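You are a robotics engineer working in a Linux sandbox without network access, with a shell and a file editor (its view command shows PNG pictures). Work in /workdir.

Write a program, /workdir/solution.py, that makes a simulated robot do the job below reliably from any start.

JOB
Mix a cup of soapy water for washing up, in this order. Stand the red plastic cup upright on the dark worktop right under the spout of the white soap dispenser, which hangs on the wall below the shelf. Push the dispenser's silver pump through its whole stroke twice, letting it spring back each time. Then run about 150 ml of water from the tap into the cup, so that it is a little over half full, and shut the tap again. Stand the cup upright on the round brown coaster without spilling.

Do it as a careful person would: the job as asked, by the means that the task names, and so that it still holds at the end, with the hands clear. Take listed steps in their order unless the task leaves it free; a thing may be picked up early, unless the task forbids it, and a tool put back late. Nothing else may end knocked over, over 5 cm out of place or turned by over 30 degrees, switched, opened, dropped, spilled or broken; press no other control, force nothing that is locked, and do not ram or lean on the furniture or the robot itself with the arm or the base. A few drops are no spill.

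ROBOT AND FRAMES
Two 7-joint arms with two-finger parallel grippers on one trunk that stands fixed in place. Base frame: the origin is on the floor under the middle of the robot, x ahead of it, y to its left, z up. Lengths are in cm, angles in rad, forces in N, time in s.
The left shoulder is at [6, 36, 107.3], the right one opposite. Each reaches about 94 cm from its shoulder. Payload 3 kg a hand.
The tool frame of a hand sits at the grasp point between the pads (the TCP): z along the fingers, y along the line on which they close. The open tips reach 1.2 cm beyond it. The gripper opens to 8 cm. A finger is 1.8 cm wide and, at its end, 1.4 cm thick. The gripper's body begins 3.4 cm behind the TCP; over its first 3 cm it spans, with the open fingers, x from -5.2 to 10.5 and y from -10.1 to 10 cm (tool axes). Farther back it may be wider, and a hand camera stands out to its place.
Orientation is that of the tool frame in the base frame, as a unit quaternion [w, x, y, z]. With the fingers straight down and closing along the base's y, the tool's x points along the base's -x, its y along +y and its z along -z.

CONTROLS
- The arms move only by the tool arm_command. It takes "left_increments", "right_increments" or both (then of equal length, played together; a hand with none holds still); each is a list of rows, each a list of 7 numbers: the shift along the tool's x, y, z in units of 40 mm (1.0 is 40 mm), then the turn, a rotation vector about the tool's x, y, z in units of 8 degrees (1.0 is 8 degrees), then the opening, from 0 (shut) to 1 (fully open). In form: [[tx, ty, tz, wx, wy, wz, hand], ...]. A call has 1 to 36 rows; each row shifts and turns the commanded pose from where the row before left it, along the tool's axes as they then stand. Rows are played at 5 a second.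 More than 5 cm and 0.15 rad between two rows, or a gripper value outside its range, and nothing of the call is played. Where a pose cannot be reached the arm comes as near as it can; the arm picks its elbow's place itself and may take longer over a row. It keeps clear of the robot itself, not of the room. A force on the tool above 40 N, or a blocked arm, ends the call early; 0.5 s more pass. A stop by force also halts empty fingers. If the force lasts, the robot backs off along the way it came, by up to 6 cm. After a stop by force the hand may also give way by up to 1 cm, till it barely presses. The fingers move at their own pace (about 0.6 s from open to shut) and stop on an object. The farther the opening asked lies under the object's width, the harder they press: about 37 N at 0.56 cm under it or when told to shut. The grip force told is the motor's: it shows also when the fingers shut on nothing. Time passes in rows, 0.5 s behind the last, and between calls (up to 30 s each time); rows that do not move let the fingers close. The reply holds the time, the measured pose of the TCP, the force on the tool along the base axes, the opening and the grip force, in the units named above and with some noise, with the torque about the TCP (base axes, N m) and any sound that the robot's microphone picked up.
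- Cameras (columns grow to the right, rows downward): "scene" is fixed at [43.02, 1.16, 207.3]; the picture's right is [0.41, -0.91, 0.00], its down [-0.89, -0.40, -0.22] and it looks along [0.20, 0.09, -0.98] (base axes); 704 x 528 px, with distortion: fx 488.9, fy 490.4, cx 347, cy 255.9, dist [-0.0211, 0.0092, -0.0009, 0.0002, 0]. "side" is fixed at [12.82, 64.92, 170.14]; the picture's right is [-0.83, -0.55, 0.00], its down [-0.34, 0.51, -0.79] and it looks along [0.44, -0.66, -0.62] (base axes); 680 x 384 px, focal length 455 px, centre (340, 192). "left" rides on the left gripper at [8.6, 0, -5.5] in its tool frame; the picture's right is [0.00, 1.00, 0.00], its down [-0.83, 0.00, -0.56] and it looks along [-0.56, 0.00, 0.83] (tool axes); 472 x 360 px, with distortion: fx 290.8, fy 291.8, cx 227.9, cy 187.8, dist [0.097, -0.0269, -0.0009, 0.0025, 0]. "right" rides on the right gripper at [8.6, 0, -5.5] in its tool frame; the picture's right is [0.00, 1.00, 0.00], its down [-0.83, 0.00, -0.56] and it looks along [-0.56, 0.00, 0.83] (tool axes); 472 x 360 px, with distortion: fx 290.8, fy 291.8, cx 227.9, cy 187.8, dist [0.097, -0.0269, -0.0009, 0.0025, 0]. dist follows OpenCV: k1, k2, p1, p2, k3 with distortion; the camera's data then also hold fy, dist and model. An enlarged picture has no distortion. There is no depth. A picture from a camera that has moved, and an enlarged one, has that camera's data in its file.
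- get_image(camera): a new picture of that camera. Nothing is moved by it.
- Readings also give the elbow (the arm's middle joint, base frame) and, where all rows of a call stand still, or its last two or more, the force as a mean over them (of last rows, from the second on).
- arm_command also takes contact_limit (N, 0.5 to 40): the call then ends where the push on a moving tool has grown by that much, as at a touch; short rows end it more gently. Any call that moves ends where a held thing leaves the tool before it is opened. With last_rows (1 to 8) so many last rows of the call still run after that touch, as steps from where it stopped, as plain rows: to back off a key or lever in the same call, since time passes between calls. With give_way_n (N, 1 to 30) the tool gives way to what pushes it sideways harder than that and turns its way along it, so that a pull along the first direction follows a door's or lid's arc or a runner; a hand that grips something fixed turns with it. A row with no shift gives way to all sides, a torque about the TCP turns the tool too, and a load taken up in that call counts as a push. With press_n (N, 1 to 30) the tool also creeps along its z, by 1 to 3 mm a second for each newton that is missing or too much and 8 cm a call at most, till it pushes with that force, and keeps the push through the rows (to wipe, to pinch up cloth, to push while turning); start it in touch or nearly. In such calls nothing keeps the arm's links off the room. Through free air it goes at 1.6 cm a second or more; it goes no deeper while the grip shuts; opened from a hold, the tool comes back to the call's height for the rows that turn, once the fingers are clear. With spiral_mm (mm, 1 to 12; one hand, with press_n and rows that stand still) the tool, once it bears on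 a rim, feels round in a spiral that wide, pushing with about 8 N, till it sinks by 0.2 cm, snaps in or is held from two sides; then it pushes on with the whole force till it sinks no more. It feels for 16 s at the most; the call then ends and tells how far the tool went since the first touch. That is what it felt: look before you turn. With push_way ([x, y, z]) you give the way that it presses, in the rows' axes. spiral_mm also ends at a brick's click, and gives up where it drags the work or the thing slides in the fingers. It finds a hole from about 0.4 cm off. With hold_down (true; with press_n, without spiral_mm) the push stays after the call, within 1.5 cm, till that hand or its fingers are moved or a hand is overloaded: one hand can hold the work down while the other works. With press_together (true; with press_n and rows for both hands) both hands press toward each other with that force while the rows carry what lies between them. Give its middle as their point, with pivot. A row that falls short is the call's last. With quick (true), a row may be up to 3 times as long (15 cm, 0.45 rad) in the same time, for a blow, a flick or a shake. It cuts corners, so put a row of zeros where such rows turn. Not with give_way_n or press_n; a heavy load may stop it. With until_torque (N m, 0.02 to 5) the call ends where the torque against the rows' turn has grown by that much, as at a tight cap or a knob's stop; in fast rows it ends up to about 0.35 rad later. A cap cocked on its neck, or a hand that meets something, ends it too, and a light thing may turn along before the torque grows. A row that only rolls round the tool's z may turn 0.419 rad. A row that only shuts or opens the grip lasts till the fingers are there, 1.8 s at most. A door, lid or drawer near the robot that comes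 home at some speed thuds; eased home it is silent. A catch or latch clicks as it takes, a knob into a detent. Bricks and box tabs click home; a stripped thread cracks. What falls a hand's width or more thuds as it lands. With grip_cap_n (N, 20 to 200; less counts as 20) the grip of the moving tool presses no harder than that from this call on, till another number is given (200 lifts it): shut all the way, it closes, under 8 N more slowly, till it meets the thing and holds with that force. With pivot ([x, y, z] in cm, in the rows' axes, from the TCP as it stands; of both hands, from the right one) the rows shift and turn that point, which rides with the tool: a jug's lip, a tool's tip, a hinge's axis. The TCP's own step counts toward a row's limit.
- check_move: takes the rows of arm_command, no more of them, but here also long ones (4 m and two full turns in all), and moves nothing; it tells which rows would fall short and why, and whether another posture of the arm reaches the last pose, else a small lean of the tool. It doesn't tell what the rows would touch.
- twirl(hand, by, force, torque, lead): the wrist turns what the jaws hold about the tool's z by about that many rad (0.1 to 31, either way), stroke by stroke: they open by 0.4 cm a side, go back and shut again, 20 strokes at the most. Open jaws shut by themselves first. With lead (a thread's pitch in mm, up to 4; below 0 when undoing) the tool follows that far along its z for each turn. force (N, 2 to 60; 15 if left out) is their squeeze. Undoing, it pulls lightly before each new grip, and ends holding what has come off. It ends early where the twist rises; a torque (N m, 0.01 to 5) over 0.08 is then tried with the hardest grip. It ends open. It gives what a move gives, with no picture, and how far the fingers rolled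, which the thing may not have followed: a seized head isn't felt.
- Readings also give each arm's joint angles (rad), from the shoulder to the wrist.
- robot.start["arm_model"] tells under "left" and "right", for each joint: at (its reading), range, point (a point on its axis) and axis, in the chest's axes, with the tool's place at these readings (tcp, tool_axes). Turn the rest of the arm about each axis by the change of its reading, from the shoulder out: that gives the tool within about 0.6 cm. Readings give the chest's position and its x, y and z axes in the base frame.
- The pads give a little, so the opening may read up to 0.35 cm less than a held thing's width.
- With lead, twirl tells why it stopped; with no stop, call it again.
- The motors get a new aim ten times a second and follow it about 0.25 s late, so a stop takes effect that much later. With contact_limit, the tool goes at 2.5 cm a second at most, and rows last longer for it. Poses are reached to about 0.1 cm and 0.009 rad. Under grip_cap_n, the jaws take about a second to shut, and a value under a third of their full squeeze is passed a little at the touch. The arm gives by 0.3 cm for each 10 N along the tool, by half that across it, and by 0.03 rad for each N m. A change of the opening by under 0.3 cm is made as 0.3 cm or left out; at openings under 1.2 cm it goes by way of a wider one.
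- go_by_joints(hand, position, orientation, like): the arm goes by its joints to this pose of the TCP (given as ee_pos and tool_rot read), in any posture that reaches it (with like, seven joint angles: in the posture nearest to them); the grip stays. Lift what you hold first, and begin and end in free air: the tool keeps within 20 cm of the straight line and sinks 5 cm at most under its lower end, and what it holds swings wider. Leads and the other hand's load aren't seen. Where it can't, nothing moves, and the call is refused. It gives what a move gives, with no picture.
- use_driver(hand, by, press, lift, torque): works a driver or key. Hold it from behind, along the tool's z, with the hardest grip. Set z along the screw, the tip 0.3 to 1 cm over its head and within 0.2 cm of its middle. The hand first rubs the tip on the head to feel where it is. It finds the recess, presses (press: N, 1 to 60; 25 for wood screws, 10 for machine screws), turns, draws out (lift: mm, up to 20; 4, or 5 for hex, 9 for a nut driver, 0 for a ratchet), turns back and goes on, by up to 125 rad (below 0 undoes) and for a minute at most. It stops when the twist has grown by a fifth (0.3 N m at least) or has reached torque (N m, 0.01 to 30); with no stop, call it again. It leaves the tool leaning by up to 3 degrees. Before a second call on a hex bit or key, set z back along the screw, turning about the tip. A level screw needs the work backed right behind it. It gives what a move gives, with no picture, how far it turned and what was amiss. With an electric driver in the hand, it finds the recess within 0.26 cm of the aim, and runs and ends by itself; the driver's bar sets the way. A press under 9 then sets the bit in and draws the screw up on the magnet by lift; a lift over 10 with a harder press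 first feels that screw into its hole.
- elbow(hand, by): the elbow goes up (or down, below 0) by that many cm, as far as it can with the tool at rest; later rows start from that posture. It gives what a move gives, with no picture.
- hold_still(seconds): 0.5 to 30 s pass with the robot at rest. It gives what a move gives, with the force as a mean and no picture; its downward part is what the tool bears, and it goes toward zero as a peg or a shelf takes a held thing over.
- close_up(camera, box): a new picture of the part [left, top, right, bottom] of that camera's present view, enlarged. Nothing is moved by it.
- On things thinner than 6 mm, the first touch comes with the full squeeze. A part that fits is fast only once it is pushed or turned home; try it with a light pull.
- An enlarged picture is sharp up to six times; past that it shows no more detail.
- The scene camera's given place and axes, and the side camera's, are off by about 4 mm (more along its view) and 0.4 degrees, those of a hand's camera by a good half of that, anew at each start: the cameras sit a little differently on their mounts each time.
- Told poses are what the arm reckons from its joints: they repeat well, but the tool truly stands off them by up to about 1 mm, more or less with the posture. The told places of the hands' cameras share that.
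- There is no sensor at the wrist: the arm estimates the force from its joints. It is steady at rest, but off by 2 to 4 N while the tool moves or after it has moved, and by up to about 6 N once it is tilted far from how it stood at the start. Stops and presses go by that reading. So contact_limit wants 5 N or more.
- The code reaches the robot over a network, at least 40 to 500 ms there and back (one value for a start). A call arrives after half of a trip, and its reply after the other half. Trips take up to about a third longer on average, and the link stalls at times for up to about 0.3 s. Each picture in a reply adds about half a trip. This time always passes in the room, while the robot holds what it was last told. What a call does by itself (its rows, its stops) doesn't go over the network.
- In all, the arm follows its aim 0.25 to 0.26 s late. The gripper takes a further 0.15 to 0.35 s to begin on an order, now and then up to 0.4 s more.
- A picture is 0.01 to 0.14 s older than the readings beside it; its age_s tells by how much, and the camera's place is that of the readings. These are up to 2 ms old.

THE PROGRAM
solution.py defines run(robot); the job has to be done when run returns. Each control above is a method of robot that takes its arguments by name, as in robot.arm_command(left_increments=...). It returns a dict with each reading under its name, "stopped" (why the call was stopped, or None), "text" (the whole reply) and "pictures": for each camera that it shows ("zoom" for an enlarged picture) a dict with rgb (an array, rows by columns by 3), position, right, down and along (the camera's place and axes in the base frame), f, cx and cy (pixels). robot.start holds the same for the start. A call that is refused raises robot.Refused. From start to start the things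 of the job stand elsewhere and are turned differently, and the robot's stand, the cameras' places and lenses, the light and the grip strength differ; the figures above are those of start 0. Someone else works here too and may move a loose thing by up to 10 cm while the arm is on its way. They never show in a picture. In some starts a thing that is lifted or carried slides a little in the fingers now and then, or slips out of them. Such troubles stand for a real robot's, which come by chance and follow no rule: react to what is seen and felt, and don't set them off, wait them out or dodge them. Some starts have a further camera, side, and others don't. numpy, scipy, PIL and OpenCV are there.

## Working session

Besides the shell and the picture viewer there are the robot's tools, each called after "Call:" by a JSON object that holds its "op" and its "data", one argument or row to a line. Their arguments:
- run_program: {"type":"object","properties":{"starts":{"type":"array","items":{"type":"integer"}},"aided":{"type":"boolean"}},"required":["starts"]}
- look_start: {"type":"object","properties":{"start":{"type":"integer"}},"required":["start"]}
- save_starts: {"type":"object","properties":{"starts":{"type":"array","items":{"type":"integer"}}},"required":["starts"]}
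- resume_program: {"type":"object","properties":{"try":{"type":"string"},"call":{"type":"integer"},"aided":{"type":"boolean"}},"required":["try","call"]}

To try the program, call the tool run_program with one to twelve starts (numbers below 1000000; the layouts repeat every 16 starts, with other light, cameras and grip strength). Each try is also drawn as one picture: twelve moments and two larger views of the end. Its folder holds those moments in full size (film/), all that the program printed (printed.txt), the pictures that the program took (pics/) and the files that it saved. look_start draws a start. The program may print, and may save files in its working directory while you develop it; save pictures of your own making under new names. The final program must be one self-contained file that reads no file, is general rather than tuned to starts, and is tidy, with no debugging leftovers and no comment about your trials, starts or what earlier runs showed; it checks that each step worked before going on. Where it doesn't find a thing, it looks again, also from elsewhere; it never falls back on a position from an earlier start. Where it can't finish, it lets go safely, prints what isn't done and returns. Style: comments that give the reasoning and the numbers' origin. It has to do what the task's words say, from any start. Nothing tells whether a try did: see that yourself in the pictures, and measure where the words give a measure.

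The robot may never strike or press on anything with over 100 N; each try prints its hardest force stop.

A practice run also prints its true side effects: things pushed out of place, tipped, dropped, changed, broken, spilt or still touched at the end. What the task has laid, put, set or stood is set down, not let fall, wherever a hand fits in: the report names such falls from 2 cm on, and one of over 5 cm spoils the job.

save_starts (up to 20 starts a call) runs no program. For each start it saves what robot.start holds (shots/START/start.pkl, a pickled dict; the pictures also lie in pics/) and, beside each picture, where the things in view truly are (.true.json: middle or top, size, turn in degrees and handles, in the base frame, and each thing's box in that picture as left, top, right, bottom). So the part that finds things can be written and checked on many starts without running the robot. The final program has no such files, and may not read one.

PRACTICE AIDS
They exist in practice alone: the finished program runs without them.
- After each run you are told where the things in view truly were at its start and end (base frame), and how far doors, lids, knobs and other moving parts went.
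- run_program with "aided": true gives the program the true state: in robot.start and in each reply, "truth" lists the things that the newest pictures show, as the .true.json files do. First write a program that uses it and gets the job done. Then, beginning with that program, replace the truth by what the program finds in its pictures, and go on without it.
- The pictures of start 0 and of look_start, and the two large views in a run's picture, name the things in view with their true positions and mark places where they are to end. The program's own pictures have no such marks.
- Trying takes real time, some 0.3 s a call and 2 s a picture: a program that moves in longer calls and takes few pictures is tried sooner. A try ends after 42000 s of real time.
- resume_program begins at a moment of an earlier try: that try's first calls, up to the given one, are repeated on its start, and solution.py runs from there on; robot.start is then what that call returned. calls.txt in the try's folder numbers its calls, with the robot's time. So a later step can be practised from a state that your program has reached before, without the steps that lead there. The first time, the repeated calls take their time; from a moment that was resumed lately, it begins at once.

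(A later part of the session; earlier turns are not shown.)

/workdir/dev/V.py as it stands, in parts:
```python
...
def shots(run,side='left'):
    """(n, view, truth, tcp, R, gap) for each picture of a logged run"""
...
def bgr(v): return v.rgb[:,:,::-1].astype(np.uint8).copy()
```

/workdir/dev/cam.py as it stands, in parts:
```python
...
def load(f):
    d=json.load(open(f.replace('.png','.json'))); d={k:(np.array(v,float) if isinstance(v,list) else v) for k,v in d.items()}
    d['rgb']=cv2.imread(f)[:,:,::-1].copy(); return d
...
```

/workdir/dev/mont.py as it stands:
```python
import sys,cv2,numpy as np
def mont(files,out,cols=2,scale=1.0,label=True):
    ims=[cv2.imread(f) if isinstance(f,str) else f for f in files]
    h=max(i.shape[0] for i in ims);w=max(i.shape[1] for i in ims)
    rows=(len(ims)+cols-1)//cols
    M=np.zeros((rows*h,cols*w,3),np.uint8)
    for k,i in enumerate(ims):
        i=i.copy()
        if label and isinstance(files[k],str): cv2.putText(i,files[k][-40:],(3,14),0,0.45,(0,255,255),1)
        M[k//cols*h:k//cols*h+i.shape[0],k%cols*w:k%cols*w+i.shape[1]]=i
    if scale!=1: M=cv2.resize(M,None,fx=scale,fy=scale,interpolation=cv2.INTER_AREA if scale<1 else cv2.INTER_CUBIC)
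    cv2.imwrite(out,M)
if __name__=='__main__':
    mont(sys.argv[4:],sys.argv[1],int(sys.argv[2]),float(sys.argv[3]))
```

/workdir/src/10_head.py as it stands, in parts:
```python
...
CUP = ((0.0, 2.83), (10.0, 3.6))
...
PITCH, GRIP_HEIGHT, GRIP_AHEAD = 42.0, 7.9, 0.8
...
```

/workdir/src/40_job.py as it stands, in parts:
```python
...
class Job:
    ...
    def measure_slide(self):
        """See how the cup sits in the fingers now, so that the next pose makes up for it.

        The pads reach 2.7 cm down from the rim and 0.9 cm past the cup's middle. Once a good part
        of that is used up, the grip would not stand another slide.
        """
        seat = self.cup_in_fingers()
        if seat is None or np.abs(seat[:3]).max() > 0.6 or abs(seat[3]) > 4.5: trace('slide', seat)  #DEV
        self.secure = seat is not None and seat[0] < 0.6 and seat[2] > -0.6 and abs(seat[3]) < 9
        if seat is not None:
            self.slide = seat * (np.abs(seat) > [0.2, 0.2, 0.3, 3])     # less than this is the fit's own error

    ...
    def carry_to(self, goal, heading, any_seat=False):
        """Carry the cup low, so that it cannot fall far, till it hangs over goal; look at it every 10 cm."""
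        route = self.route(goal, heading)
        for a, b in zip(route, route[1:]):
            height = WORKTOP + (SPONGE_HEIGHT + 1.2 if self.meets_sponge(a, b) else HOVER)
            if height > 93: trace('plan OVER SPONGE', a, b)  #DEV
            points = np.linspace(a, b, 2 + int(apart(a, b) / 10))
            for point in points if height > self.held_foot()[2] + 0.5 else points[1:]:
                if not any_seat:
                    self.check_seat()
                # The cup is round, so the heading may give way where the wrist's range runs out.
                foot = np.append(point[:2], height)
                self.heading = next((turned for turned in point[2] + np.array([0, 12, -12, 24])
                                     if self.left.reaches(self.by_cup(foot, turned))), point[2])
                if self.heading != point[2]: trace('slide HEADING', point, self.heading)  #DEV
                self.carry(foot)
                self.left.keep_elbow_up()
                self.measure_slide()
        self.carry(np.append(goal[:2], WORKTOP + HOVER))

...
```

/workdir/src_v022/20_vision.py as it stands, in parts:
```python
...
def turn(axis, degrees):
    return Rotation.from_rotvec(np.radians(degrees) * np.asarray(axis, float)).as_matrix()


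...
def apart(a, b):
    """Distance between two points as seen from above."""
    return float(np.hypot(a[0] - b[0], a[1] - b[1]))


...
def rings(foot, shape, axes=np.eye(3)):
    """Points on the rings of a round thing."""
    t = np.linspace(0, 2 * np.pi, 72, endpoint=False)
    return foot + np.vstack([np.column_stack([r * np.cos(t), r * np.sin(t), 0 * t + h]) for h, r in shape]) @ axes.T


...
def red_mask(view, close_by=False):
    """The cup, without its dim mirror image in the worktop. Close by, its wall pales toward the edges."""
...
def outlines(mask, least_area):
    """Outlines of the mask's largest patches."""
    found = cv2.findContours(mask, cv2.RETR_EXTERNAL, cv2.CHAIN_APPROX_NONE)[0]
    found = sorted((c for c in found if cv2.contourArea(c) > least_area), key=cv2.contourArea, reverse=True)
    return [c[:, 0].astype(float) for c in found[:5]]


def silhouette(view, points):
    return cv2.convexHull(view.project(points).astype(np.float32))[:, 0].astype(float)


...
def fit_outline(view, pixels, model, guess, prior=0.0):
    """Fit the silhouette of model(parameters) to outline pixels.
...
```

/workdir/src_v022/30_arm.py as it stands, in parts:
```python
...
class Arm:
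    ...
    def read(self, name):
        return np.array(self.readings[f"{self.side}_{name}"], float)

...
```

View /workdir/runs/023_start80/film.png

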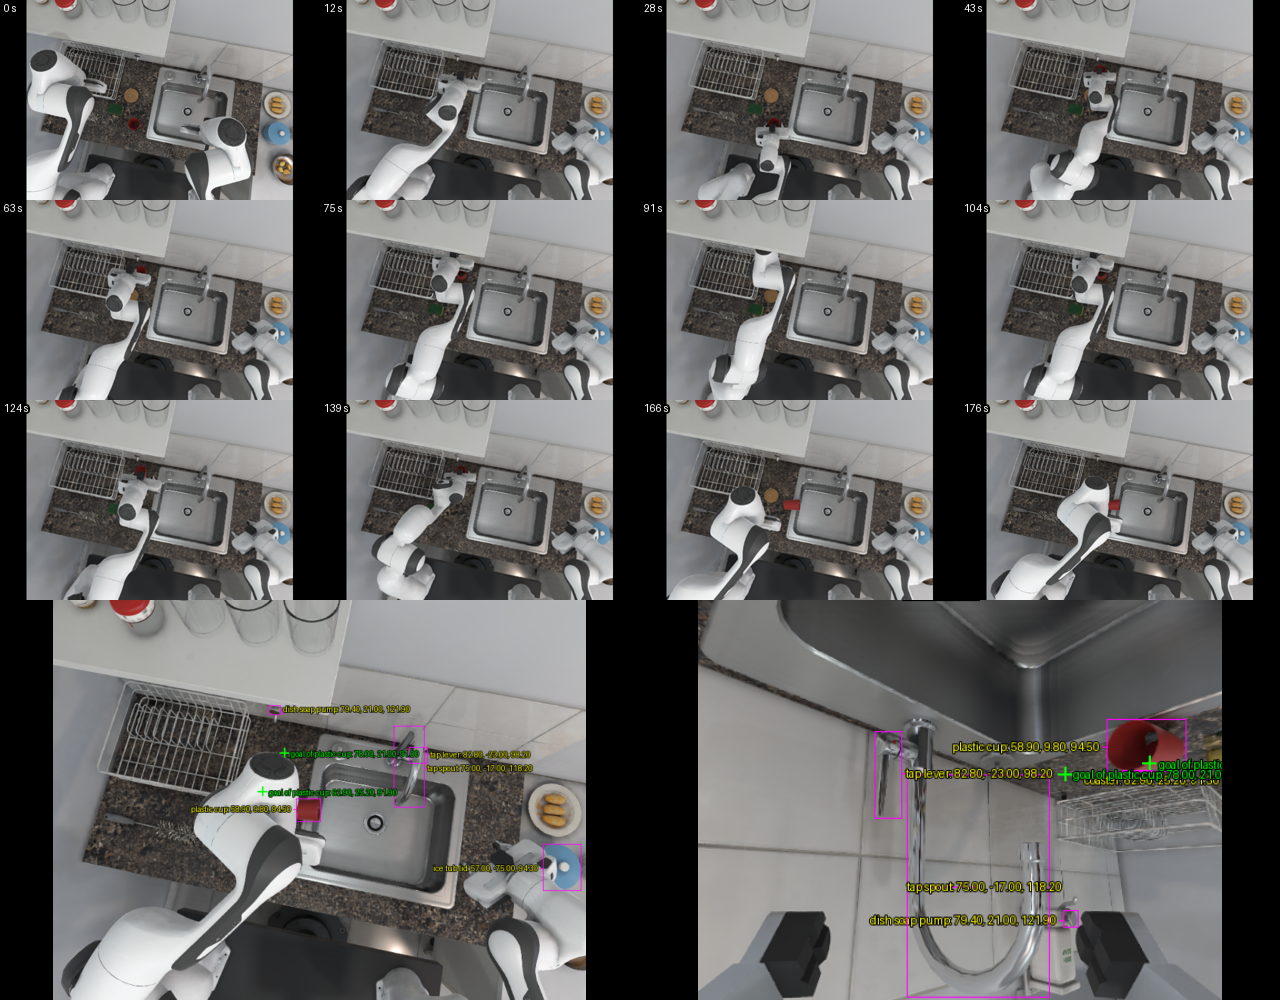

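```bash
cd /workdir; ls runs/023_start80/pics/*.png | tail -9; python3 - <<'E'
from PIL import Image
import glob
f=sorted(glob.glob('runs/023_start80/pics/*left.png'))[-7:-3]
print(f)
im=[Image.open(x) for x in f]; w,h=im[0].size
o=Image.new('RGB',(2*w,2*h))
for i,x in enumerate(im): o.paste(x,(i%2*w,i//2*h))
o.save('/tmp/m.png')
E
grep -n "def held_cup" -A40 src/20_vision.py; grep -l "left the tool" runs/*/trace.txt
```

```text
runs/023_start80/pics/129_left.png
runs/023_start80/pics/132_left.png
runs/023_start80/pics/136_left.png
runs/023_start80/pics/139_left.png
runs/023_start80/pics/143_left.png
runs/023_start80/pics/146_left.png
runs/023_start80/pics/161_left.png
runs/023_start80/pics/165_left.png
runs/023_start80/pics/170_left.png
['runs/023_start80/pics/136_left.png', 'runs/023_start80/pics/139_left.png', 'runs/023_start80/pics/143_left.png', 'runs/023_start80/pics/146_left.png']
308:def held_cup(view, grip, frame):
309-    """How the cup sits in the fingers, or None: its shift in the given frame and its tilt between the pads."""
310-    def model(values):
311-        axes = frame @ turn([0, values[3], 0], 10)              # tens of degrees move it about as much as cm do
312-        return rings(grip + frame @ values[:3] - GRIP_HEIGHT * axes[:, 2], CUP, axes)
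313-
314-    patches = outlines(red_mask(view, close_by=True), 10000)
315-    if not patches:
316-        return None
317-    # The sides fit at any height, and only foot or rim tell the slide, so it is tried from three heights.
318-    values, share, _ = max((fit_outline(view, patches[0], model, np.array([0, 0, sunk, 0]), prior=2.0)
319-                            for sunk in (0, -1.2, -2.2)), key=lambda fit: fit[1] - 0.05 * np.abs(fit[0]).sum())
320-    global LAST; LAST = share  #DEV
321-    return values * [1, 1, 1, 10] if share > 0.25 else None
322-
323-
324-def water_in_cup(view, foot):
325-    """The ml in the standing cup, from where its red far wall meets the grey surface, or None."""
326-    r, g, b = view.colours(0.8)
327-    heights = np.arange(0.2, 12, 0.05)
328-    radii = CUP[0][1] - CUP_WALL + (CUP[1][1] - CUP[0][1]) * heights / CUP[1][0]
329-    away = np.degrees(np.arctan2(*(foot - view.eye)[1::-1]))
330-    wall = np.array([foot + radii[:, None] * level(away + a) + heights[:, None] * UP for a in range(-30, 31, 5)])
331-    rise = gaussian_filter1d(view.sample(np.log(2 * r / (g + b)), wall).mean(axis=0), 3, order=1)
332-    # The far rim, where the red ends again, takes out an error in the cup's range.
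333-    rim = heights[np.argmin(np.where(heights > 8.5, rise, 0))]
334-    hidden = CUP[1][0] - 6.3 * (view.eye[2] - foot[2] - CUP[1][0]) / max(apart(view.eye, foot) - CUP[1][1], 1)
335-    rise = np.where((heights > hidden) & (heights < rim - 0.7), rise, 0)
336-    global LAST; LAST = rise.max(), heights[np.argmax(rise)], rim, hidden  #DEV
337-    if rise.max() < 0.012:
338-        return None
339-    return 0.05 * np.pi * np.sum(radii[heights < heights[np.argmax(rise)] + CUP[1][0] - rim] ** 2)
340-
341-
342-def coaster_past_cup(view, near):
343-    """The coaster within 11 cm of near, from the little that shows of it beside the held cup, or None."""
344-    cell, radius = 0.1, COASTER[1][1]
345-    steps = np.arange(-160, 161) * cell
346-    grid = level_grid(near[0] + steps, near[1] + steps, WORKTOP + 0.3)      # its outline shows half way up its edge
347-    clear = 1 - cv2.dilate(red_mask(view, close_by=True), np.ones((9, 9), np.uint8))
348-    votes = view.sample(clear * (2.0 * cork_mask(view) - 1), grid)      # for cork, against bare worktop
runs/012_start40/trace.txt
runs/017_start4/trace.txt
runs/018_start53/trace.txt
runs/021_start54/trace.txt
runs/023_start80/trace.txt
```

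View /tmp/m.png

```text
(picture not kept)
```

```bash
cd /workdir; cat dev/V.py; cat dev/t3.py; grep -n "def fit_outline" -A36 src/20_vision.py; grep -n "def rings" -A10 src/20_vision.py; grep -n "def outlines" -A16 src/20_vision.py
```

```text
import glob as _g
from cam import load,start,true
from mont import mont
for _f in sorted(_g.glob('/workdir/src/[12]*.py')): exec(open(_f).read())
np.set_printoptions(suppress=True,precision=2,linewidth=170)
def korigin(s):
    T=true(s%16)
    if 'tap spout' in T: return np.array(T['tap spout']['pivot'][:2]+[0.])
    return np.array(T['spot under the soap dispenser']['top'][:2]+[0.])+[4.8,-38,0]
import pickle as _p, os as _o
def shots(run,side='left'):
    """(n, view, truth, tcp, R, gap) for each picture of a logged run"""
    L=_p.load(open(run+'/log.pkl','rb')); fs=sorted(f for f in _g.glob(run+f'/pics/*_{side}.png') if '/000_' not in f); out=[]; sh=None; i=0
    for n,name,k,r in L:
        if side+'_ee_pos' in r: p=np.array(r[side+'_ee_pos']); R=Rotation.from_quat(np.roll(r[side+'_tool_rot'],-1)).as_matrix(); gap=r[side+'_finger_gap']
        if name=='get_image' and k['camera']==side:
            pic=load(fs[i]); i+=1
            if sh is None: sh=camera_shift(View(pic))
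            out.append((n,View(pic,sh),{t['name']:t for t in r.get('truth',[])},p,R,gap))
    return out
def bgr(v): return v.rgb[:,:,::-1].astype(np.uint8).copy()
import sys; sys.path.insert(0,'/workdir/dev')
import V
from V import *
from multiprocessing import Pool
def one(run):
    out=[]
    for n,v,T,p,R,gap in shots(run):
        if 'plastic cup' not in T: continue
        c=np.array(T['plastic cup']['centre'])-[0,0,5]
        if np.linalg.norm(c+[0,0,8]-p)<3.6:
            N=R@turn([0,1,0],132).T; g=p+.8*R[:,2]; t=np.r_[(c+[0,0,GRIP_HEIGHT]-g)@N,0]
            e=V.held_cup(v,g,N); out.append((run,n,gap,e,t,V.LAST,T['plastic cup']['tilt']))
    return out
if __name__=='__main__':
    A=sum(Pool(4).map(one,sys.argv[1:]),[])
    E=np.array([e-t for _,_,g,e,t,_,_ in A if e is not None and g<7.7]); print(len(A),'mean',E.mean(0),'sd',E.std(0))
    for run,n,gap,e,t,sh,tilt in A:
        if e is None or np.abs(e-t)[:3].max()>0.4 or t[2]<-0.6: print(run[5:],n,gap,e,'true',t[:3],tilt,round(sh,2))
138:def fit_outline(view, pixels, model, guess, prior=0.0):
139-    """Fit the silhouette of model(parameters) to outline pixels.
140-
141-    Where something hides a part of the thing, the outline runs inside the silhouette; the robust
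142-    loss passes over that. Returns the parameters, the share of the silhouette's round that the
143-    outline follows, and the share of the outline that sticks out of it.
144-    """
145-    pixels = pixels[view.shows(pixels, 3)]
146-    if len(pixels) < 20:
147-        return guess, 0.0, 1.0
148-    stride = 1 + len(pixels) // 300
149-    some, fitted = pixels[::stride], np.array(guess, float)
150-
151-    def misses(values):         # an outline pixel's centre lies half a pixel inside the edge
152-        return np.append(beyond(silhouette(view, model(values)), some) + 0.5, prior * (values - guess))
153-
154-    def slopes(values):         # steps wide enough for the hull's single precision
155-        return np.column_stack([(misses(values + step) - misses(values - step)) / 0.02
156-                                for step in 0.01 * np.eye(len(values))])
157-
158-    span = np.ptp(view.project(model(fitted)), axis=0).min()
159-    slack = float(np.clip(0.025 * span, 1.5, 4.0))
160-    for scale in (4 * slack, 0.6 * slack):
161-        fitted = least_squares(misses, fitted, slopes, loss="cauchy", f_scale=scale, xtol=1e-5, max_nfev=20).x
162-    polygon = silhouette(view, model(fitted))
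163-    miss = beyond(polygon, pixels) + 0.5
164-    round_ = np.abs(np.roll(polygon, -1, axis=0) - polygon).max(axis=1).sum()
165-    return fitted, (np.abs(miss) < slack).sum() / round_, (miss > 2.5 * slack).mean()
166-
167-
168-def find_standing(view, mask, shape, height, kitchen, least_share):
169-    """The foot of an upright round thing on the worktop beside the sink, or None."""
170-    patches = outlines(mask, 60)
171-    best, best_share = None, least_share
172-    for patch in patches:
173-        guess = view.on_plane(patch.mean(axis=0), (height + shape[-1][0] / 2) * UP, UP)
174-        if view.eye[2] < height + 2.5 * shape[-1][0]:
20:def rings(foot, shape, axes=np.eye(3)):
21-    """Points on the rings of a round thing."""
22-    t = np.linspace(0, 2 * np.pi, 72, endpoint=False)
23-    return foot + np.vstack([np.column_stack([r * np.cos(t), r * np.sin(t), 0 * t + h]) for h, r in shape]) @ axes.T
24-
25-
26-class Kitchen:
27-    """The kitchen frame within the base frame; heights are the same in both."""
28-
29-    def __init__(self, origin, yaw):
30-        self.origin, self.yaw, self.axes = np.array([origin[0], origin[1], 0.0]), yaw, turn(UP, yaw)
120:def outlines(mask, least_area):
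121-    """Outlines of the mask's largest patches."""
122-    found = cv2.findContours(mask, cv2.RETR_EXTERNAL, cv2.CHAIN_APPROX_NONE)[0]
123-    found = sorted((c for c in found if cv2.contourArea(c) > least_area), key=cv2.contourArea, reverse=True)
124-    return [c[:, 0].astype(float) for c in found[:5]]
125-
126-
127-def silhouette(view, points):
128-    return cv2.convexHull(view.project(points).astype(np.float32))[:, 0].astype(float)
129-
130-
131-def beyond(polygon, pixels):
132-    """How far each pixel lies outside a convex polygon (below 0 inside)."""
133-    sides = np.roll(polygon, -1, axis=0) - polygon
134-    normals = np.column_stack([sides[:, 1], -sides[:, 0]]) / (np.linalg.norm(sides, axis=1)[:, None] + 1e-9)
135-    return (pixels @ normals.T - (polygon * normals).sum(axis=1)).max(axis=1)
136-
```

```bash
cd /workdir; cat > dev/t4.py <<'E'
import sys; sys.path.insert(0,'/workdir/dev')
import V
from V import *
ims=[]
for n,v,T,p,R,gap in shots('runs/023_start80'):
    if n not in (117,120,123): continue
    frame=R@turn([0,1,0],132).T; grip=p+.8*R[:,2]
    def model(values):
        axes = frame @ turn([0, values[3], 0], 10)
        return rings(grip + frame @ values[:3] - GRIP_HEIGHT * axes[:, 2], CUP, axes)
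    pt=outlines(red_mask(v,close_by=True),10000)[0]
    im=bgr(v)
    for g,col in (([0,0,0,0],(0,255,0)),([0,0,-1.2,0],(255,255,0)),([0,0,-2.2,0],(0,255,255)),([-1,0,-1.5,0],(255,0,255)),([0,0,-1,-1],(255,255,255))):
        val,sh,out=fit_outline(v,pt,model,np.array(g,float),prior=2.0); print(n,g,val,round(sh,2),round(out,2))
        cv2.polylines(im,[silhouette(v,model(val)).round().astype(np.int32)],True,col,1)
    ims.append(im)
cv2.imwrite('/tmp/m.png',np.hstack(ims))
E
python3 dev/t4.py; python3 dev/t3.py runs/012_* runs/017_* runs/018_* runs/021_* 2>&1 | cut -c1-150 | awk '{k=$1; if(c[k]++<4) print}' | head -60
```

```text
117 [0, 0, 0, 0] [-0.04  0.01  0.13  0.04] 0.67 0.0
117 [0, 0, -1.2, 0] [-0.04  0.01  0.13  0.04] 0.67 0.0
117 [0, 0, -2.2, 0] [-0.04  0.01  0.13  0.04] 0.67 0.0
117 [-1, 0, -1.5, 0] [-0.04  0.01  0.13  0.04] 0.67 0.0
117 [0, 0, -1, -1] [-0.04  0.01  0.13  0.04] 0.67 0.0
120 [0, 0, 0, 0] [-0.16 -0.02 -0.43  0.56] 0.58 0.0
120 [0, 0, -1.2, 0] [-0.1  -0.02 -1.2   0.47] 0.6 0.0
120 [0, 0, -2.2, 0] [-0.1  -0.02 -1.21  0.47] 0.6 0.0
120 [-1, 0, -1.5, 0] [-0.16 -0.02 -0.44  0.56] 0.58 0.0
120 [0, 0, -1, -1] [-0.11 -0.02 -1.18  0.47] 0.6 0.0
123 [0, 0, 0, 0] [-1.21  0.01 -0.32  0.53] 0.47 0.0
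123 [0, 0, -1.2, 0] [-1.11  0.01 -1.96  0.37] 0.54 0.0
123 [0, 0, -2.2, 0] [-1.11  0.01 -1.96  0.37] 0.54 0.0
123 [-1, 0, -1.5, 0] [-1.11  0.01 -1.96  0.37] 0.54 0.0
123 [0, 0, -1, -1] [-1.11  0.01 -1.96  0.37] 0.54 0.0
774 mean [-0.08 -0.02  0.04  0.3 ] sd [0.07 0.06 0.07 1.16]
012_start36 52 7.16 [-0.63  0.06 -1.9   0.73] true [-0.6   0.05 -1.81] 1 0.78
012_start36 54 7.16 [-0.62  0.04 -1.86 -0.15] true [-0.5   0.12 -1.73] 1 0.76
012_start36 56 7.16 [ 0.15  0.22 -1.61 -4.55] true [ 0.46  0.3  -1.39] 7 0.64
012_start36 58 7.16 [ 0.29  0.18 -1.43 -9.9 ] true [ 0.57  0.34 -1.28] 6 0.82
012_start38 26 8.0 [ 0.04  0.01 -0.85 -1.17] true [-0.11  0.05 -0.1 ] 0 0.76
012_start40 118 7.18 [-0.2  -0.07 -1.32  4.61] true [-0.46 -0.1  -1.25] 5 0.62
017_start4 33 7.2 [-0.6  -0.08 -1.47  0.64] true [-0.54 -0.06 -1.36] 1 0.58
017_start4 35 7.14 [-1.18 -0.02 -2.53 -0.44] true [-1.15  0.02 -2.51] 0 0.7
017_start4 38 7.14 [-1.17  0.03 -2.44 -0.04] true [-1.17  0.03 -2.38] 0 0.69
017_start4 39 7.14 [-1.17  0.04 -2.44 -0.09] true [-1.17  0.03 -2.38] 0 0.7
018_start46 36 7.18 [-0.34 -0.04 -0.53  3.36] true [-0.34 -0.03 -0.66] 0 0.74
018_start46 38 7.18 [-0.34 -0.05 -0.48  3.44] true [-0.32 -0.09 -0.63] 0 0.74
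018_start46 41 7.18 [-0.27 -0.02 -0.5   3.63] true [-0.3  -0.09 -0.68] 0 0.74
018_start46 43 7.18 [-0.26 -0.03 -0.55  3.74] true [-0.3  -0.1  -0.66] 0 0.75
018_start53 27 8.0 [-0.26  0.05 -0.91  0.11] true [-0.3   0.03 -0.28] 0 0.61
018_start53 32 7.14 [-0.25 -0.08 -2.47 -0.24] true [-0.24 -0.15 -2.39] 2 0.71
021_start54 26 8.0 [-0.05 -0.01 -0.74 -0.82] true [-0.15 -0.01  0.01] 0 0.68
021_start56 35 7.19 [ 0.25  0.2  -0.58  5.53] true [ 0.08  0.2  -0.68] 3 0.58
021_start56 37 7.19 [-0.06  0.12 -1.03 -4.68] true [ 0.3   0.15 -0.72] 5 0.59
021_start56 38 7.19 [-0.06  0.13 -1.03 -4.73] true [ 0.3   0.15 -0.72] 5 0.6
021_start56 41 7.19 [-0.05  0.12 -1.07 -5.56] true [-0.24  0.15 -0.66] 6 0.58
021_start61 109 7.99 [ 0.14 -0.15 -0.51  0.32] true [ 0.08 -0.11  0.18] 0 0.65
```

View /tmp/m.png

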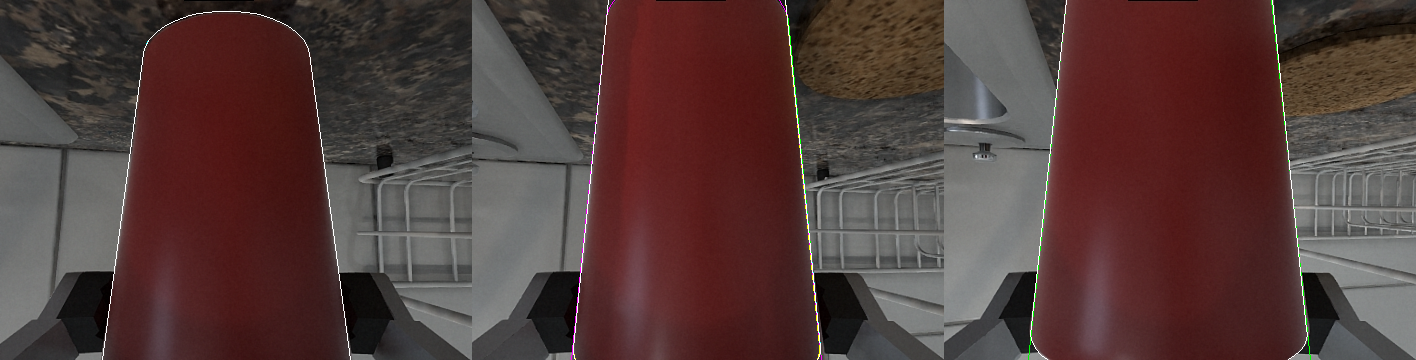

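```bash
cd /workdir; cat > dev/t5.py <<'E'
import sys,pickle; sys.path.insert(0,'/workdir/dev')
import V
from V import *
from multiprocessing import Pool
def one(run):
    out=[]; L=pickle.load(open(run+'/log.pkl','rb'))
    grips=[(n,r['left_finger_gap']) for n,name,k,r in L if k.get('grip_cap_n')==20]
    for n,v,T,p,R,gap in shots(run):
        if not 6.8<gap<7.6 or p[2]>106: continue
        g0=[g for m,g in grips if m<n][-1]
        frame=R@turn([0,1,0],132).T; grip=p+.8*R[:,2]; t=None
        if 'plastic cup' in T: t=(np.array(T['plastic cup']['centre'])+[0,0,GRIP_HEIGHT-5]-grip)@frame
        def model(values):
            axes = frame @ turn([0, values[3], 0], 10)
            return rings(grip + frame @ values[:3] - GRIP_HEIGHT * axes[:, 2], CUP, axes)
        pt=outlines(red_mask(v,close_by=True),10000)
        if not pt: continue
        fits=[fit_outline(v,pt[0],model,np.array([0,0,s,0.]),prior=2.0) for s in (0,-1.2,-2.2)]
        out.append((run[5:],n,gap,g0,t,fits,pt[0][:,1].min()))
    return out
if __name__=='__main__':
    pickle.dump(sum(Pool(4).map(one,sys.argv[1:]),[]),open('/tmp/fits.pkl','wb'))
E
time python3 dev/t5.py runs/017_* runs/018_* runs/021_* runs/022_* runs/023_*; python3 - <<'E'
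import pickle,numpy as np,collections
np.set_printoptions(suppress=True,precision=2,linewidth=170)
A=pickle.load(open('/tmp/fits.pkl','rb')); print(len(A))
d=np.array([a[2]-a[3] for a in A]); print(np.histogram(d,np.arange(-0.205,0.21,0.02)))
c=collections.Counter(); last={}
for run,n,gap,g0,t,fits,top in A:
    best=max(fits,key=lambda f:f[1]-0.005*np.abs(f[0]).sum())
    if abs(gap-g0)>0.045 or best[0][2]<-0.3:
        key=(round(gap,1),round(best[0][2]*2))
        if last.get(run)!=key and c[run]<3: c[run]+=1; print(run,n,gap,g0,'true',None if t is None else t[2].round(2),[(float(f[0][2].round(2)),round(float(f[1]),2)) for f in fits],top)
        last[run]=key
E
```

```text
1073
(array([  0,   4,   8,   3,  13,  15,   8,  15,  42,  42, 800,  63,  14,  23,  17,   6,   0,   0,   0,   0]), array([-0.2 , -0.18, -0.17, -0.15, -0.13, -0.11, -0.09, -0.07, -0.05, -0.03, -0.01,  0.01,  0.03,  0.05,  0.07,  0.09,  0.11,  0.13,  0.15,  0.17,  0.19]))
017_start19 117 7.15 7.15 true -0.36 [(-0.32, 0.71), (-0.32, 0.71), (-0.32, 0.71)] 5.0
017_start4 33 7.2 7.12 true -1.36 [(-0.57, 0.54), (-1.47, 0.58), (-0.65, 0.54)] 0.0
017_start4 35 7.14 7.12 true -2.51 [(-0.0, 0.4), (-2.53, 0.7), (-2.53, 0.7)] 0.0
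017_start4 67 7.16 7.14 true -1.8 [(-1.93, 0.61), (-1.93, 0.61), (-1.93, 0.61)] 0.0
018_start46 34 7.18 7.11 true -0.59 [(-0.53, 0.74), (-0.53, 0.74), (-0.53, 0.74)] 3.0
018_start49 257 7.25 7.22 true -0.32 [(-0.31, 0.69), (-0.31, 0.69), (-0.31, 0.69)] 13.0
018_start50 265 7.1 7.18 true -0.14 [(-0.11, 0.63), (-0.11, 0.63), (-0.11, 0.63)] 19.0
018_start53 32 7.14 7.2 true -2.39 [(-0.5, 0.44), (-2.47, 0.71), (-2.47, 0.71)] 0.0
021_start56 35 7.19 7.15 true -0.68 [(-0.58, 0.58), (-0.59, 0.58), (-0.59, 0.58)] 5.0
021_start56 37 7.19 7.15 true -0.72 [(-1.03, 0.59), (-1.03, 0.59), (-1.03, 0.59)] 6.0
021_start56 267 7.08 7.13 true 0.04 [(0.08, 0.64), (0.08, 0.64), (0.08, 0.64)] 29.0
021_start58 224 7.08 7.13 true 0.51 [(0.57, 0.56), (0.57, 0.56), (0.57, 0.56)] 49.0
021_start61 115 7.04 7.13 true 0.42 [(0.38, 0.53), (0.38, 0.53), (0.38, 0.53)] 47.0
022_start65 35 7.04 7.12 true None [(0.19, 0.56), (0.19, 0.56), (0.19, 0.56)] 29.0
022_start65 118 7.2 7.12 true None [(-0.3, 0.69), (-0.3, 0.69), (-0.3, 0.69)] 3.0
022_start65 136 7.04 7.12 true None [(-0.09, 0.64), (-0.09, 0.64), (-0.09, 0.64)] 14.0
022_start68 37 7.18 7.07 true None [(-1.28, 0.6), (-1.28, 0.6), (-1.29, 0.6)] 0.0
022_start70 31 7.17 7.08 true None [(-1.39, 0.59), (-1.39, 0.59), (-0.59, 0.56)] 0.0
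022_start70 40 7.17 7.08 true None [(-0.59, 0.57), (-2.02, 0.57), (-2.02, 0.57)] 0.0
022_start70 43 7.17 7.08 true None [(-0.49, 0.57), (-1.36, 0.6), (-0.49, 0.57)] 0.0
022_start72 137 6.98 7.07 true None [(0.33, 0.65), (0.33, 0.65), (0.33, 0.65)] 35.0
022_start72 299 6.91 7.07 true None [(0.78, 0.61), (0.78, 0.61), (0.78, 0.61)] 52.0
022_start73 115 7.18 7.07 true None [(-0.66, 0.6), (-1.24, 0.62), (-1.24, 0.62)] 0.0
023_start74 55 7.1 7.17 true None [(0.3, 0.67), (0.3, 0.67), (0.3, 0.67)] 45.0
023_start74 147 7.11 7.21 true None [(-0.09, 0.68), (-0.09, 0.68), (-0.09, 0.68)] 31.0
023_start80 120 7.18 7.09 true None [(-0.43, 0.58), (-1.2, 0.6), (-1.21, 0.6)] 0.0
023_start80 123 7.17 7.09 true None [(-0.32, 0.47), (-1.96, 0.54), (-1.96, 0.54)] 0.0
023_start87 126 7.16 7.09 true None [(-0.41, 0.64), (-0.41, 0.64), (-0.41, 0.64)] 0.0
real	0m49.641s
user	1m32.723s
sys	0m2.918s
```

```bash
cd /workdir; python3 - <<'E'
p='src/20_vision.py'; s=open(p).read()
s=s.replace('''    # The sides fit at any height, and only foot or rim tell the slide, so it is tried from three heights.
''','''    # The sides fit at any height, and only foot or rim tell the slide, so it is tried from three heights.
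    # Of equally good fits the lowest counts, since a slide that goes unnoticed costs the cup.
''')
s=s.replace("key=lambda fit: fit[1] - 0.05 * np.abs(fit[0]).sum())","key=lambda fit: fit[1] - 0.003 * fit[0][2])")
open(p,'w').write(s)
p='src/40_job.py'; s=open(p).read()
s=s.replace("seat is not None and seat[0] < 0.6 and","seat is not None and abs(seat[0]) < 0.6 and")
s=s.replace("look at it every 10 cm","look at it every 7 cm").replace("2 + int(apart(a, b) / 10)","2 + int(apart(a, b) / 7)")
open(p,'w').write(s)
import pickle,numpy as np,collections
A=pickle.load(open('/tmp/fits.pkl','rb')); c=collections.defaultdict(list); tops=collections.defaultdict(list)
for run,n,gap,g0,t,fits,top in A:
    v=max(fits,key=lambda f:f[1]-0.003*f[0][2])[0]; tops[run].append(top)
    if not(abs(v[0])<0.6 and v[2]>-0.6 and abs(v[3])<0.9): c[run].append((n,float(v[0].round(1)),float(v[2].round(1))))
for k,v in c.items(): print(k,v[:6])
print(sorted(int(np.median(v)) for v in tops.values()))
E
sh dev/build.sh
```

```text
017_start4 [(33, -0.6, -1.5), (35, -1.2, -2.5), (38, -1.2, -2.4), (39, -1.2, -2.4), (67, -0.3, -1.9), (68, -0.3, -1.9)]
018_start53 [(32, -0.3, -2.5)]
021_start56 [(37, -0.1, -1.0), (38, -0.1, -1.0), (41, -0.0, -1.1), (43, -0.1, -1.0)]
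022_start68 [(37, -0.3, -1.3), (38, -0.3, -1.3)]
022_start70 [(31, -0.1, -1.4), (34, -0.1, -1.3), (37, -0.1, -1.4), (40, -0.1, -2.0), (43, -0.2, -1.4), (46, -0.1, -1.3)]
022_start73 [(115, -0.2, -1.2), (116, -0.2, -1.2), (120, -0.2, -1.2), (123, -0.2, -1.2)]
023_start80 [(120, -0.1, -1.2), (123, -1.1, -2.0)]
[0, 0, 0, 0, 0, 0, 4, 4, 4, 4, 5, 6, 6, 7, 8, 10, 11, 11, 11, 12, 12, 12, 13, 14, 15, 16, 16, 17, 17, 17, 18, 19, 19, 19, 19, 20, 20, 23, 24, 24, 25, 27, 28, 30, 31, 32, 34, 35, 41, 49]
1218 solution.py
```

Call:
{"op": "run_program", "data": {
  "starts": [80,70,73,40]
}}

```text
start 80: the program ran to its end; ended at 283 s after 232 calls; force stops 0; side effects: none; picture: runs/024_start80/film.png
truly, at the start (base frame, cm): plastic cup middle [44.4, 17.7, 96.0], turned 91.0 degrees; spot under the soap dispenser top [78.0, 21.0, 91.0], turned -90.0 degrees; dish soap pump middle [79.4, 21.0, 121.9], slid to -0.0 (shut 0.0, open 1.1); coaster middle [62.9, 25.2, 91.3], turned 157.0 degrees; kitchen timer middle [75.6, 38.0, 158.7], turned -90.0 degrees; dial middle [75.6, 38.0, 161.8], turned to 0.0 degrees (shut 0.0, open 355.0); tumbler middle [77.6, 28.0, 161.6], turned -90.0 degrees; tap spout middle [75.0, -17.0, 118.2], turned to 0.0 degrees (shut 0.0, open 60.0); spice jar middle [77.6, 49.0, 162.0], turned -90.0 degrees; tumbler middle [77.6, 19.0, 161.6], turned -90.0 degrees; salt shaker middle [75.6, 57.0, 161.4], turned -90.0 degrees; tumbler middle [77.6, 10.0, 161.6], turned -90.0 degrees; sponge middle [51.6, 33.0, 92.6]
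truly, at the end (base frame, cm): plastic cup middle [62.7, 25.1, 96.6], turned 121.0 degrees; spot under the soap dispenser top [78.0, 21.0, 91.0], turned -90.0 degrees; dish soap pump middle [79.4, 21.0, 121.9], slid to -0.0 (shut 0.0, open 1.1); coaster middle [62.9, 25.2, 91.3], turned 157.0 degrees; tap spout middle [75.0, -17.0, 118.2], turned to 0.0 degrees (shut 0.0, open 60.0); tumbler middle [77.6, 19.0, 161.6], turned -90.0 degrees; tumbler middle [77.6, 28.0, 161.6], turned -90.0 degrees; tumbler middle [77.6, 10.0, 161.6], turned -90.0 degrees; tap lever middle [82.8, -23.0, 98.2], turned to 0.0 degrees (shut 0.0, open 40.0); kitchen timer middle [75.6, 38.0, 158.7], turned -90.0 degrees; sponge middle [51.6, 33.0, 92.6]; dial middle [75.6, 38.0, 161.8], turned to 0.0 degrees (shut 0.0, open 355.0); ice tub lid middle [57.0, -75.0, 94.3], turned -90.0 degrees
truly, parts that move: dish soap pump slides from 0 (shut) to 11 (open) mm: -0 at the start, -0 to 11 on the way, -0 at the end; dial turns from 0 (shut) to 355 (open) degrees: 0 at the start, 0 to 0 on the way, 0 at the end; tap spout turns from 0 (shut) to 60 (open) degrees: 0 at the start, 0 to 0 on the way, 0 at the end; tap lever turns from 0 (shut) to 40 (open) degrees: 0 at the start, 0 to 4.6 on the way, 0 at the end
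The last look shows 149 ml.
The cup of soapy water stands on the coaster.

start 70: the program ran to its end; ended at 402 s after 297 calls; force stops 0; side effects: none; picture: runs/024_start70/film.png
truly, at the start (base frame, cm): plastic cup middle [36.6, 18.9, 96.0], turned -73.0 degrees; spot under the soap dispenser top [83.0, 11.0, 91.0], turned -90.0 degrees; dish soap pump middle [84.4, 11.0, 121.9], slid to -0.0 (shut 0.0, open 1.1); coaster middle [77.2, 9.0, 91.3], turned -3.0 degrees; sponge middle [47.3, 23.0, 92.6]
truly, at the end (base frame, cm): plastic cup middle [75.2, 8.4, 96.6], turned -119.0 degrees; spot under the soap dispenser top [83.0, 11.0, 91.0], turned -90.0 degrees; dish soap pump middle [84.4, 11.0, 121.9], slid to -0.0 (shut 0.0, open 1.1); coaster middle [75.6, 8.3, 91.3], turned -3.0 degrees; tap spout middle [80.0, -27.0, 118.2], turned to 0.0 degrees (shut 0.0, open 60.0); tumbler middle [82.6, 9.0, 161.6], turned -90.0 degrees; tumbler middle [82.6, 18.0, 161.6], turned -90.0 degrees; tap lever middle [87.8, -33.0, 98.2], turned to 0.0 degrees (shut 0.0, open 40.0); sponge middle [47.3, 23.0, 92.6]; ice tub lid middle [62.0, -85.0, 94.3], turned -90.0 degrees
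truly, parts that move: dish soap pump slides from 0 (shut) to 11 (open) mm: -0 at the start, -0 to 11 on the way, -0 at the end; tap spout turns from 0 (shut) to 60 (open) degrees: 0 at the start, 0 to 0 on the way, 0 at the end; tap lever turns from 0 (shut) to 40 (open) degrees: 0 at the start, 0 to 3.8 on the way, 0 at the end; top sink unit drawer slides from 0 (shut) to 475 (open) mm: 0 at the start, 0 to 0 on the way, 0 at the end
The last look shows 148 ml.
The cup of soapy water stands on the coaster.

start 73: the program ran to its end; ended at 346 s after 262 calls; force stops 1, the hardest at 40 N; side effects: none; picture: runs/024_start73/film.png
truly, at the start (base frame, cm): plastic cup middle [44.2, 16.5, 96.0], turned -90.0 degrees; spot under the soap dispenser top [83.0, 21.0, 91.0], turned -90.0 degrees; dish soap pump middle [84.4, 21.0, 121.9], slid to -0.0 (shut 0.0, open 1.1); coaster middle [59.4, 24.9, 91.3], turned 124.0 degrees; tap spout middle [80.0, -17.0, 118.2], turned to 0.0 degrees (shut 0.0, open 60.0)
truly, at the end (base frame, cm): plastic cup middle [59.4, 24.7, 96.6], turned -70.0 degrees; spot under the soap dispenser top [83.0, 21.0, 91.0], turned -90.0 degrees; dish soap pump middle [84.4, 21.0, 121.9], slid to -0.0 (shut 0.0, open 1.1); coaster middle [59.4, 24.9, 91.3], turned 124.0 degrees; tap spout middle [80.0, -17.0, 118.2], turned to -0.0 degrees (shut 0.0, open 60.0); tumbler middle [82.6, 19.0, 161.6], turned -90.0 degrees; tumbler middle [82.6, 10.0, 161.6], turned -90.0 degrees; tap lever middle [87.8, -23.0, 98.2], turned to 0.0 degrees (shut 0.0, open 40.0); sponge middle [45.3, 33.0, 92.6]
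truly, parts that move: dish soap pump slides from 0 (shut) to 11 (open) mm: -0 at the start, -0 to 11 on the way, -0 at the end; tap spout turns from 0 (shut) to 60 (open) degrees: 0 at the start, 0 to 0 on the way, -0 at the end; tap lever turns from 0 (shut) to 40 (open) degrees: 0 at the start, 0 to 4.6 on the way, 0 at the end
The last look shows 152 ml.
The cup of soapy water stands on the coaster.

start 40: the program ran to its end; ended at 456 s after 292 calls; force stops 0; side effects: none; picture: runs/024_start40/film.png
truly, at the start (base frame, cm): plastic cup middle [35.1, 11.3, 96.0], turned -23.0 degrees; spot under the soap dispenser top [73.0, 16.0, 91.0], turned -90.0 degrees; dish soap pump middle [74.4, 16.0, 121.9], slid to -0.0 (shut 0.0, open 1.1); coaster middle [78.1, 17.3, 91.3], turned 13.0 degrees; tap spout middle [70.0, -22.0, 118.2], turned to 0.0 degrees (shut 0.0, open 60.0); tumbler middle [72.6, 14.0, 161.6], turned -90.0 degrees; tumbler middle [72.6, 5.0, 161.6], turned -90.0 degrees; sponge middle [46.3, 28.0, 92.6]
truly, at the end (base frame, cm): plastic cup middle [78.5, 20.3, 96.6], turned 0.0 degrees; spot under the soap dispenser top [73.0, 16.0, 91.0], turned -90.0 degrees; dish soap pump middle [74.4, 16.0, 121.9], slid to -0.0 (shut 0.0, open 1.1); coaster middle [79.0, 20.6, 91.3], turned 12.0 degrees; tap spout middle [70.0, -22.0, 118.2], turned to 0.0 degrees (shut 0.0, open 60.0); tumbler middle [72.6, 14.0, 161.6], turned -90.0 degrees; tumbler middle [72.6, 5.0, 161.6], turned -90.0 degrees; tap lever middle [77.8, -28.0, 98.2], turned to 0.0 degrees (shut 0.0, open 40.0); sponge middle [46.3, 28.0, 92.6]
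truly, parts that move: dish soap pump slides from 0 (shut) to 11 (open) mm: -0 at the start, -0 to 11 on the way, -0 at the end; tap spout turns from 0 (shut) to 60 (open) degrees: 0 at the start, 0 to 0 on the way, 0 at the end; tap lever turns from 0 (shut) to 40 (open) degrees: 0 at the start, 0 to 4.9 on the way, 0 at the end
The last look shows 148 ml.
The cup of soapy water stands on the coaster.
```

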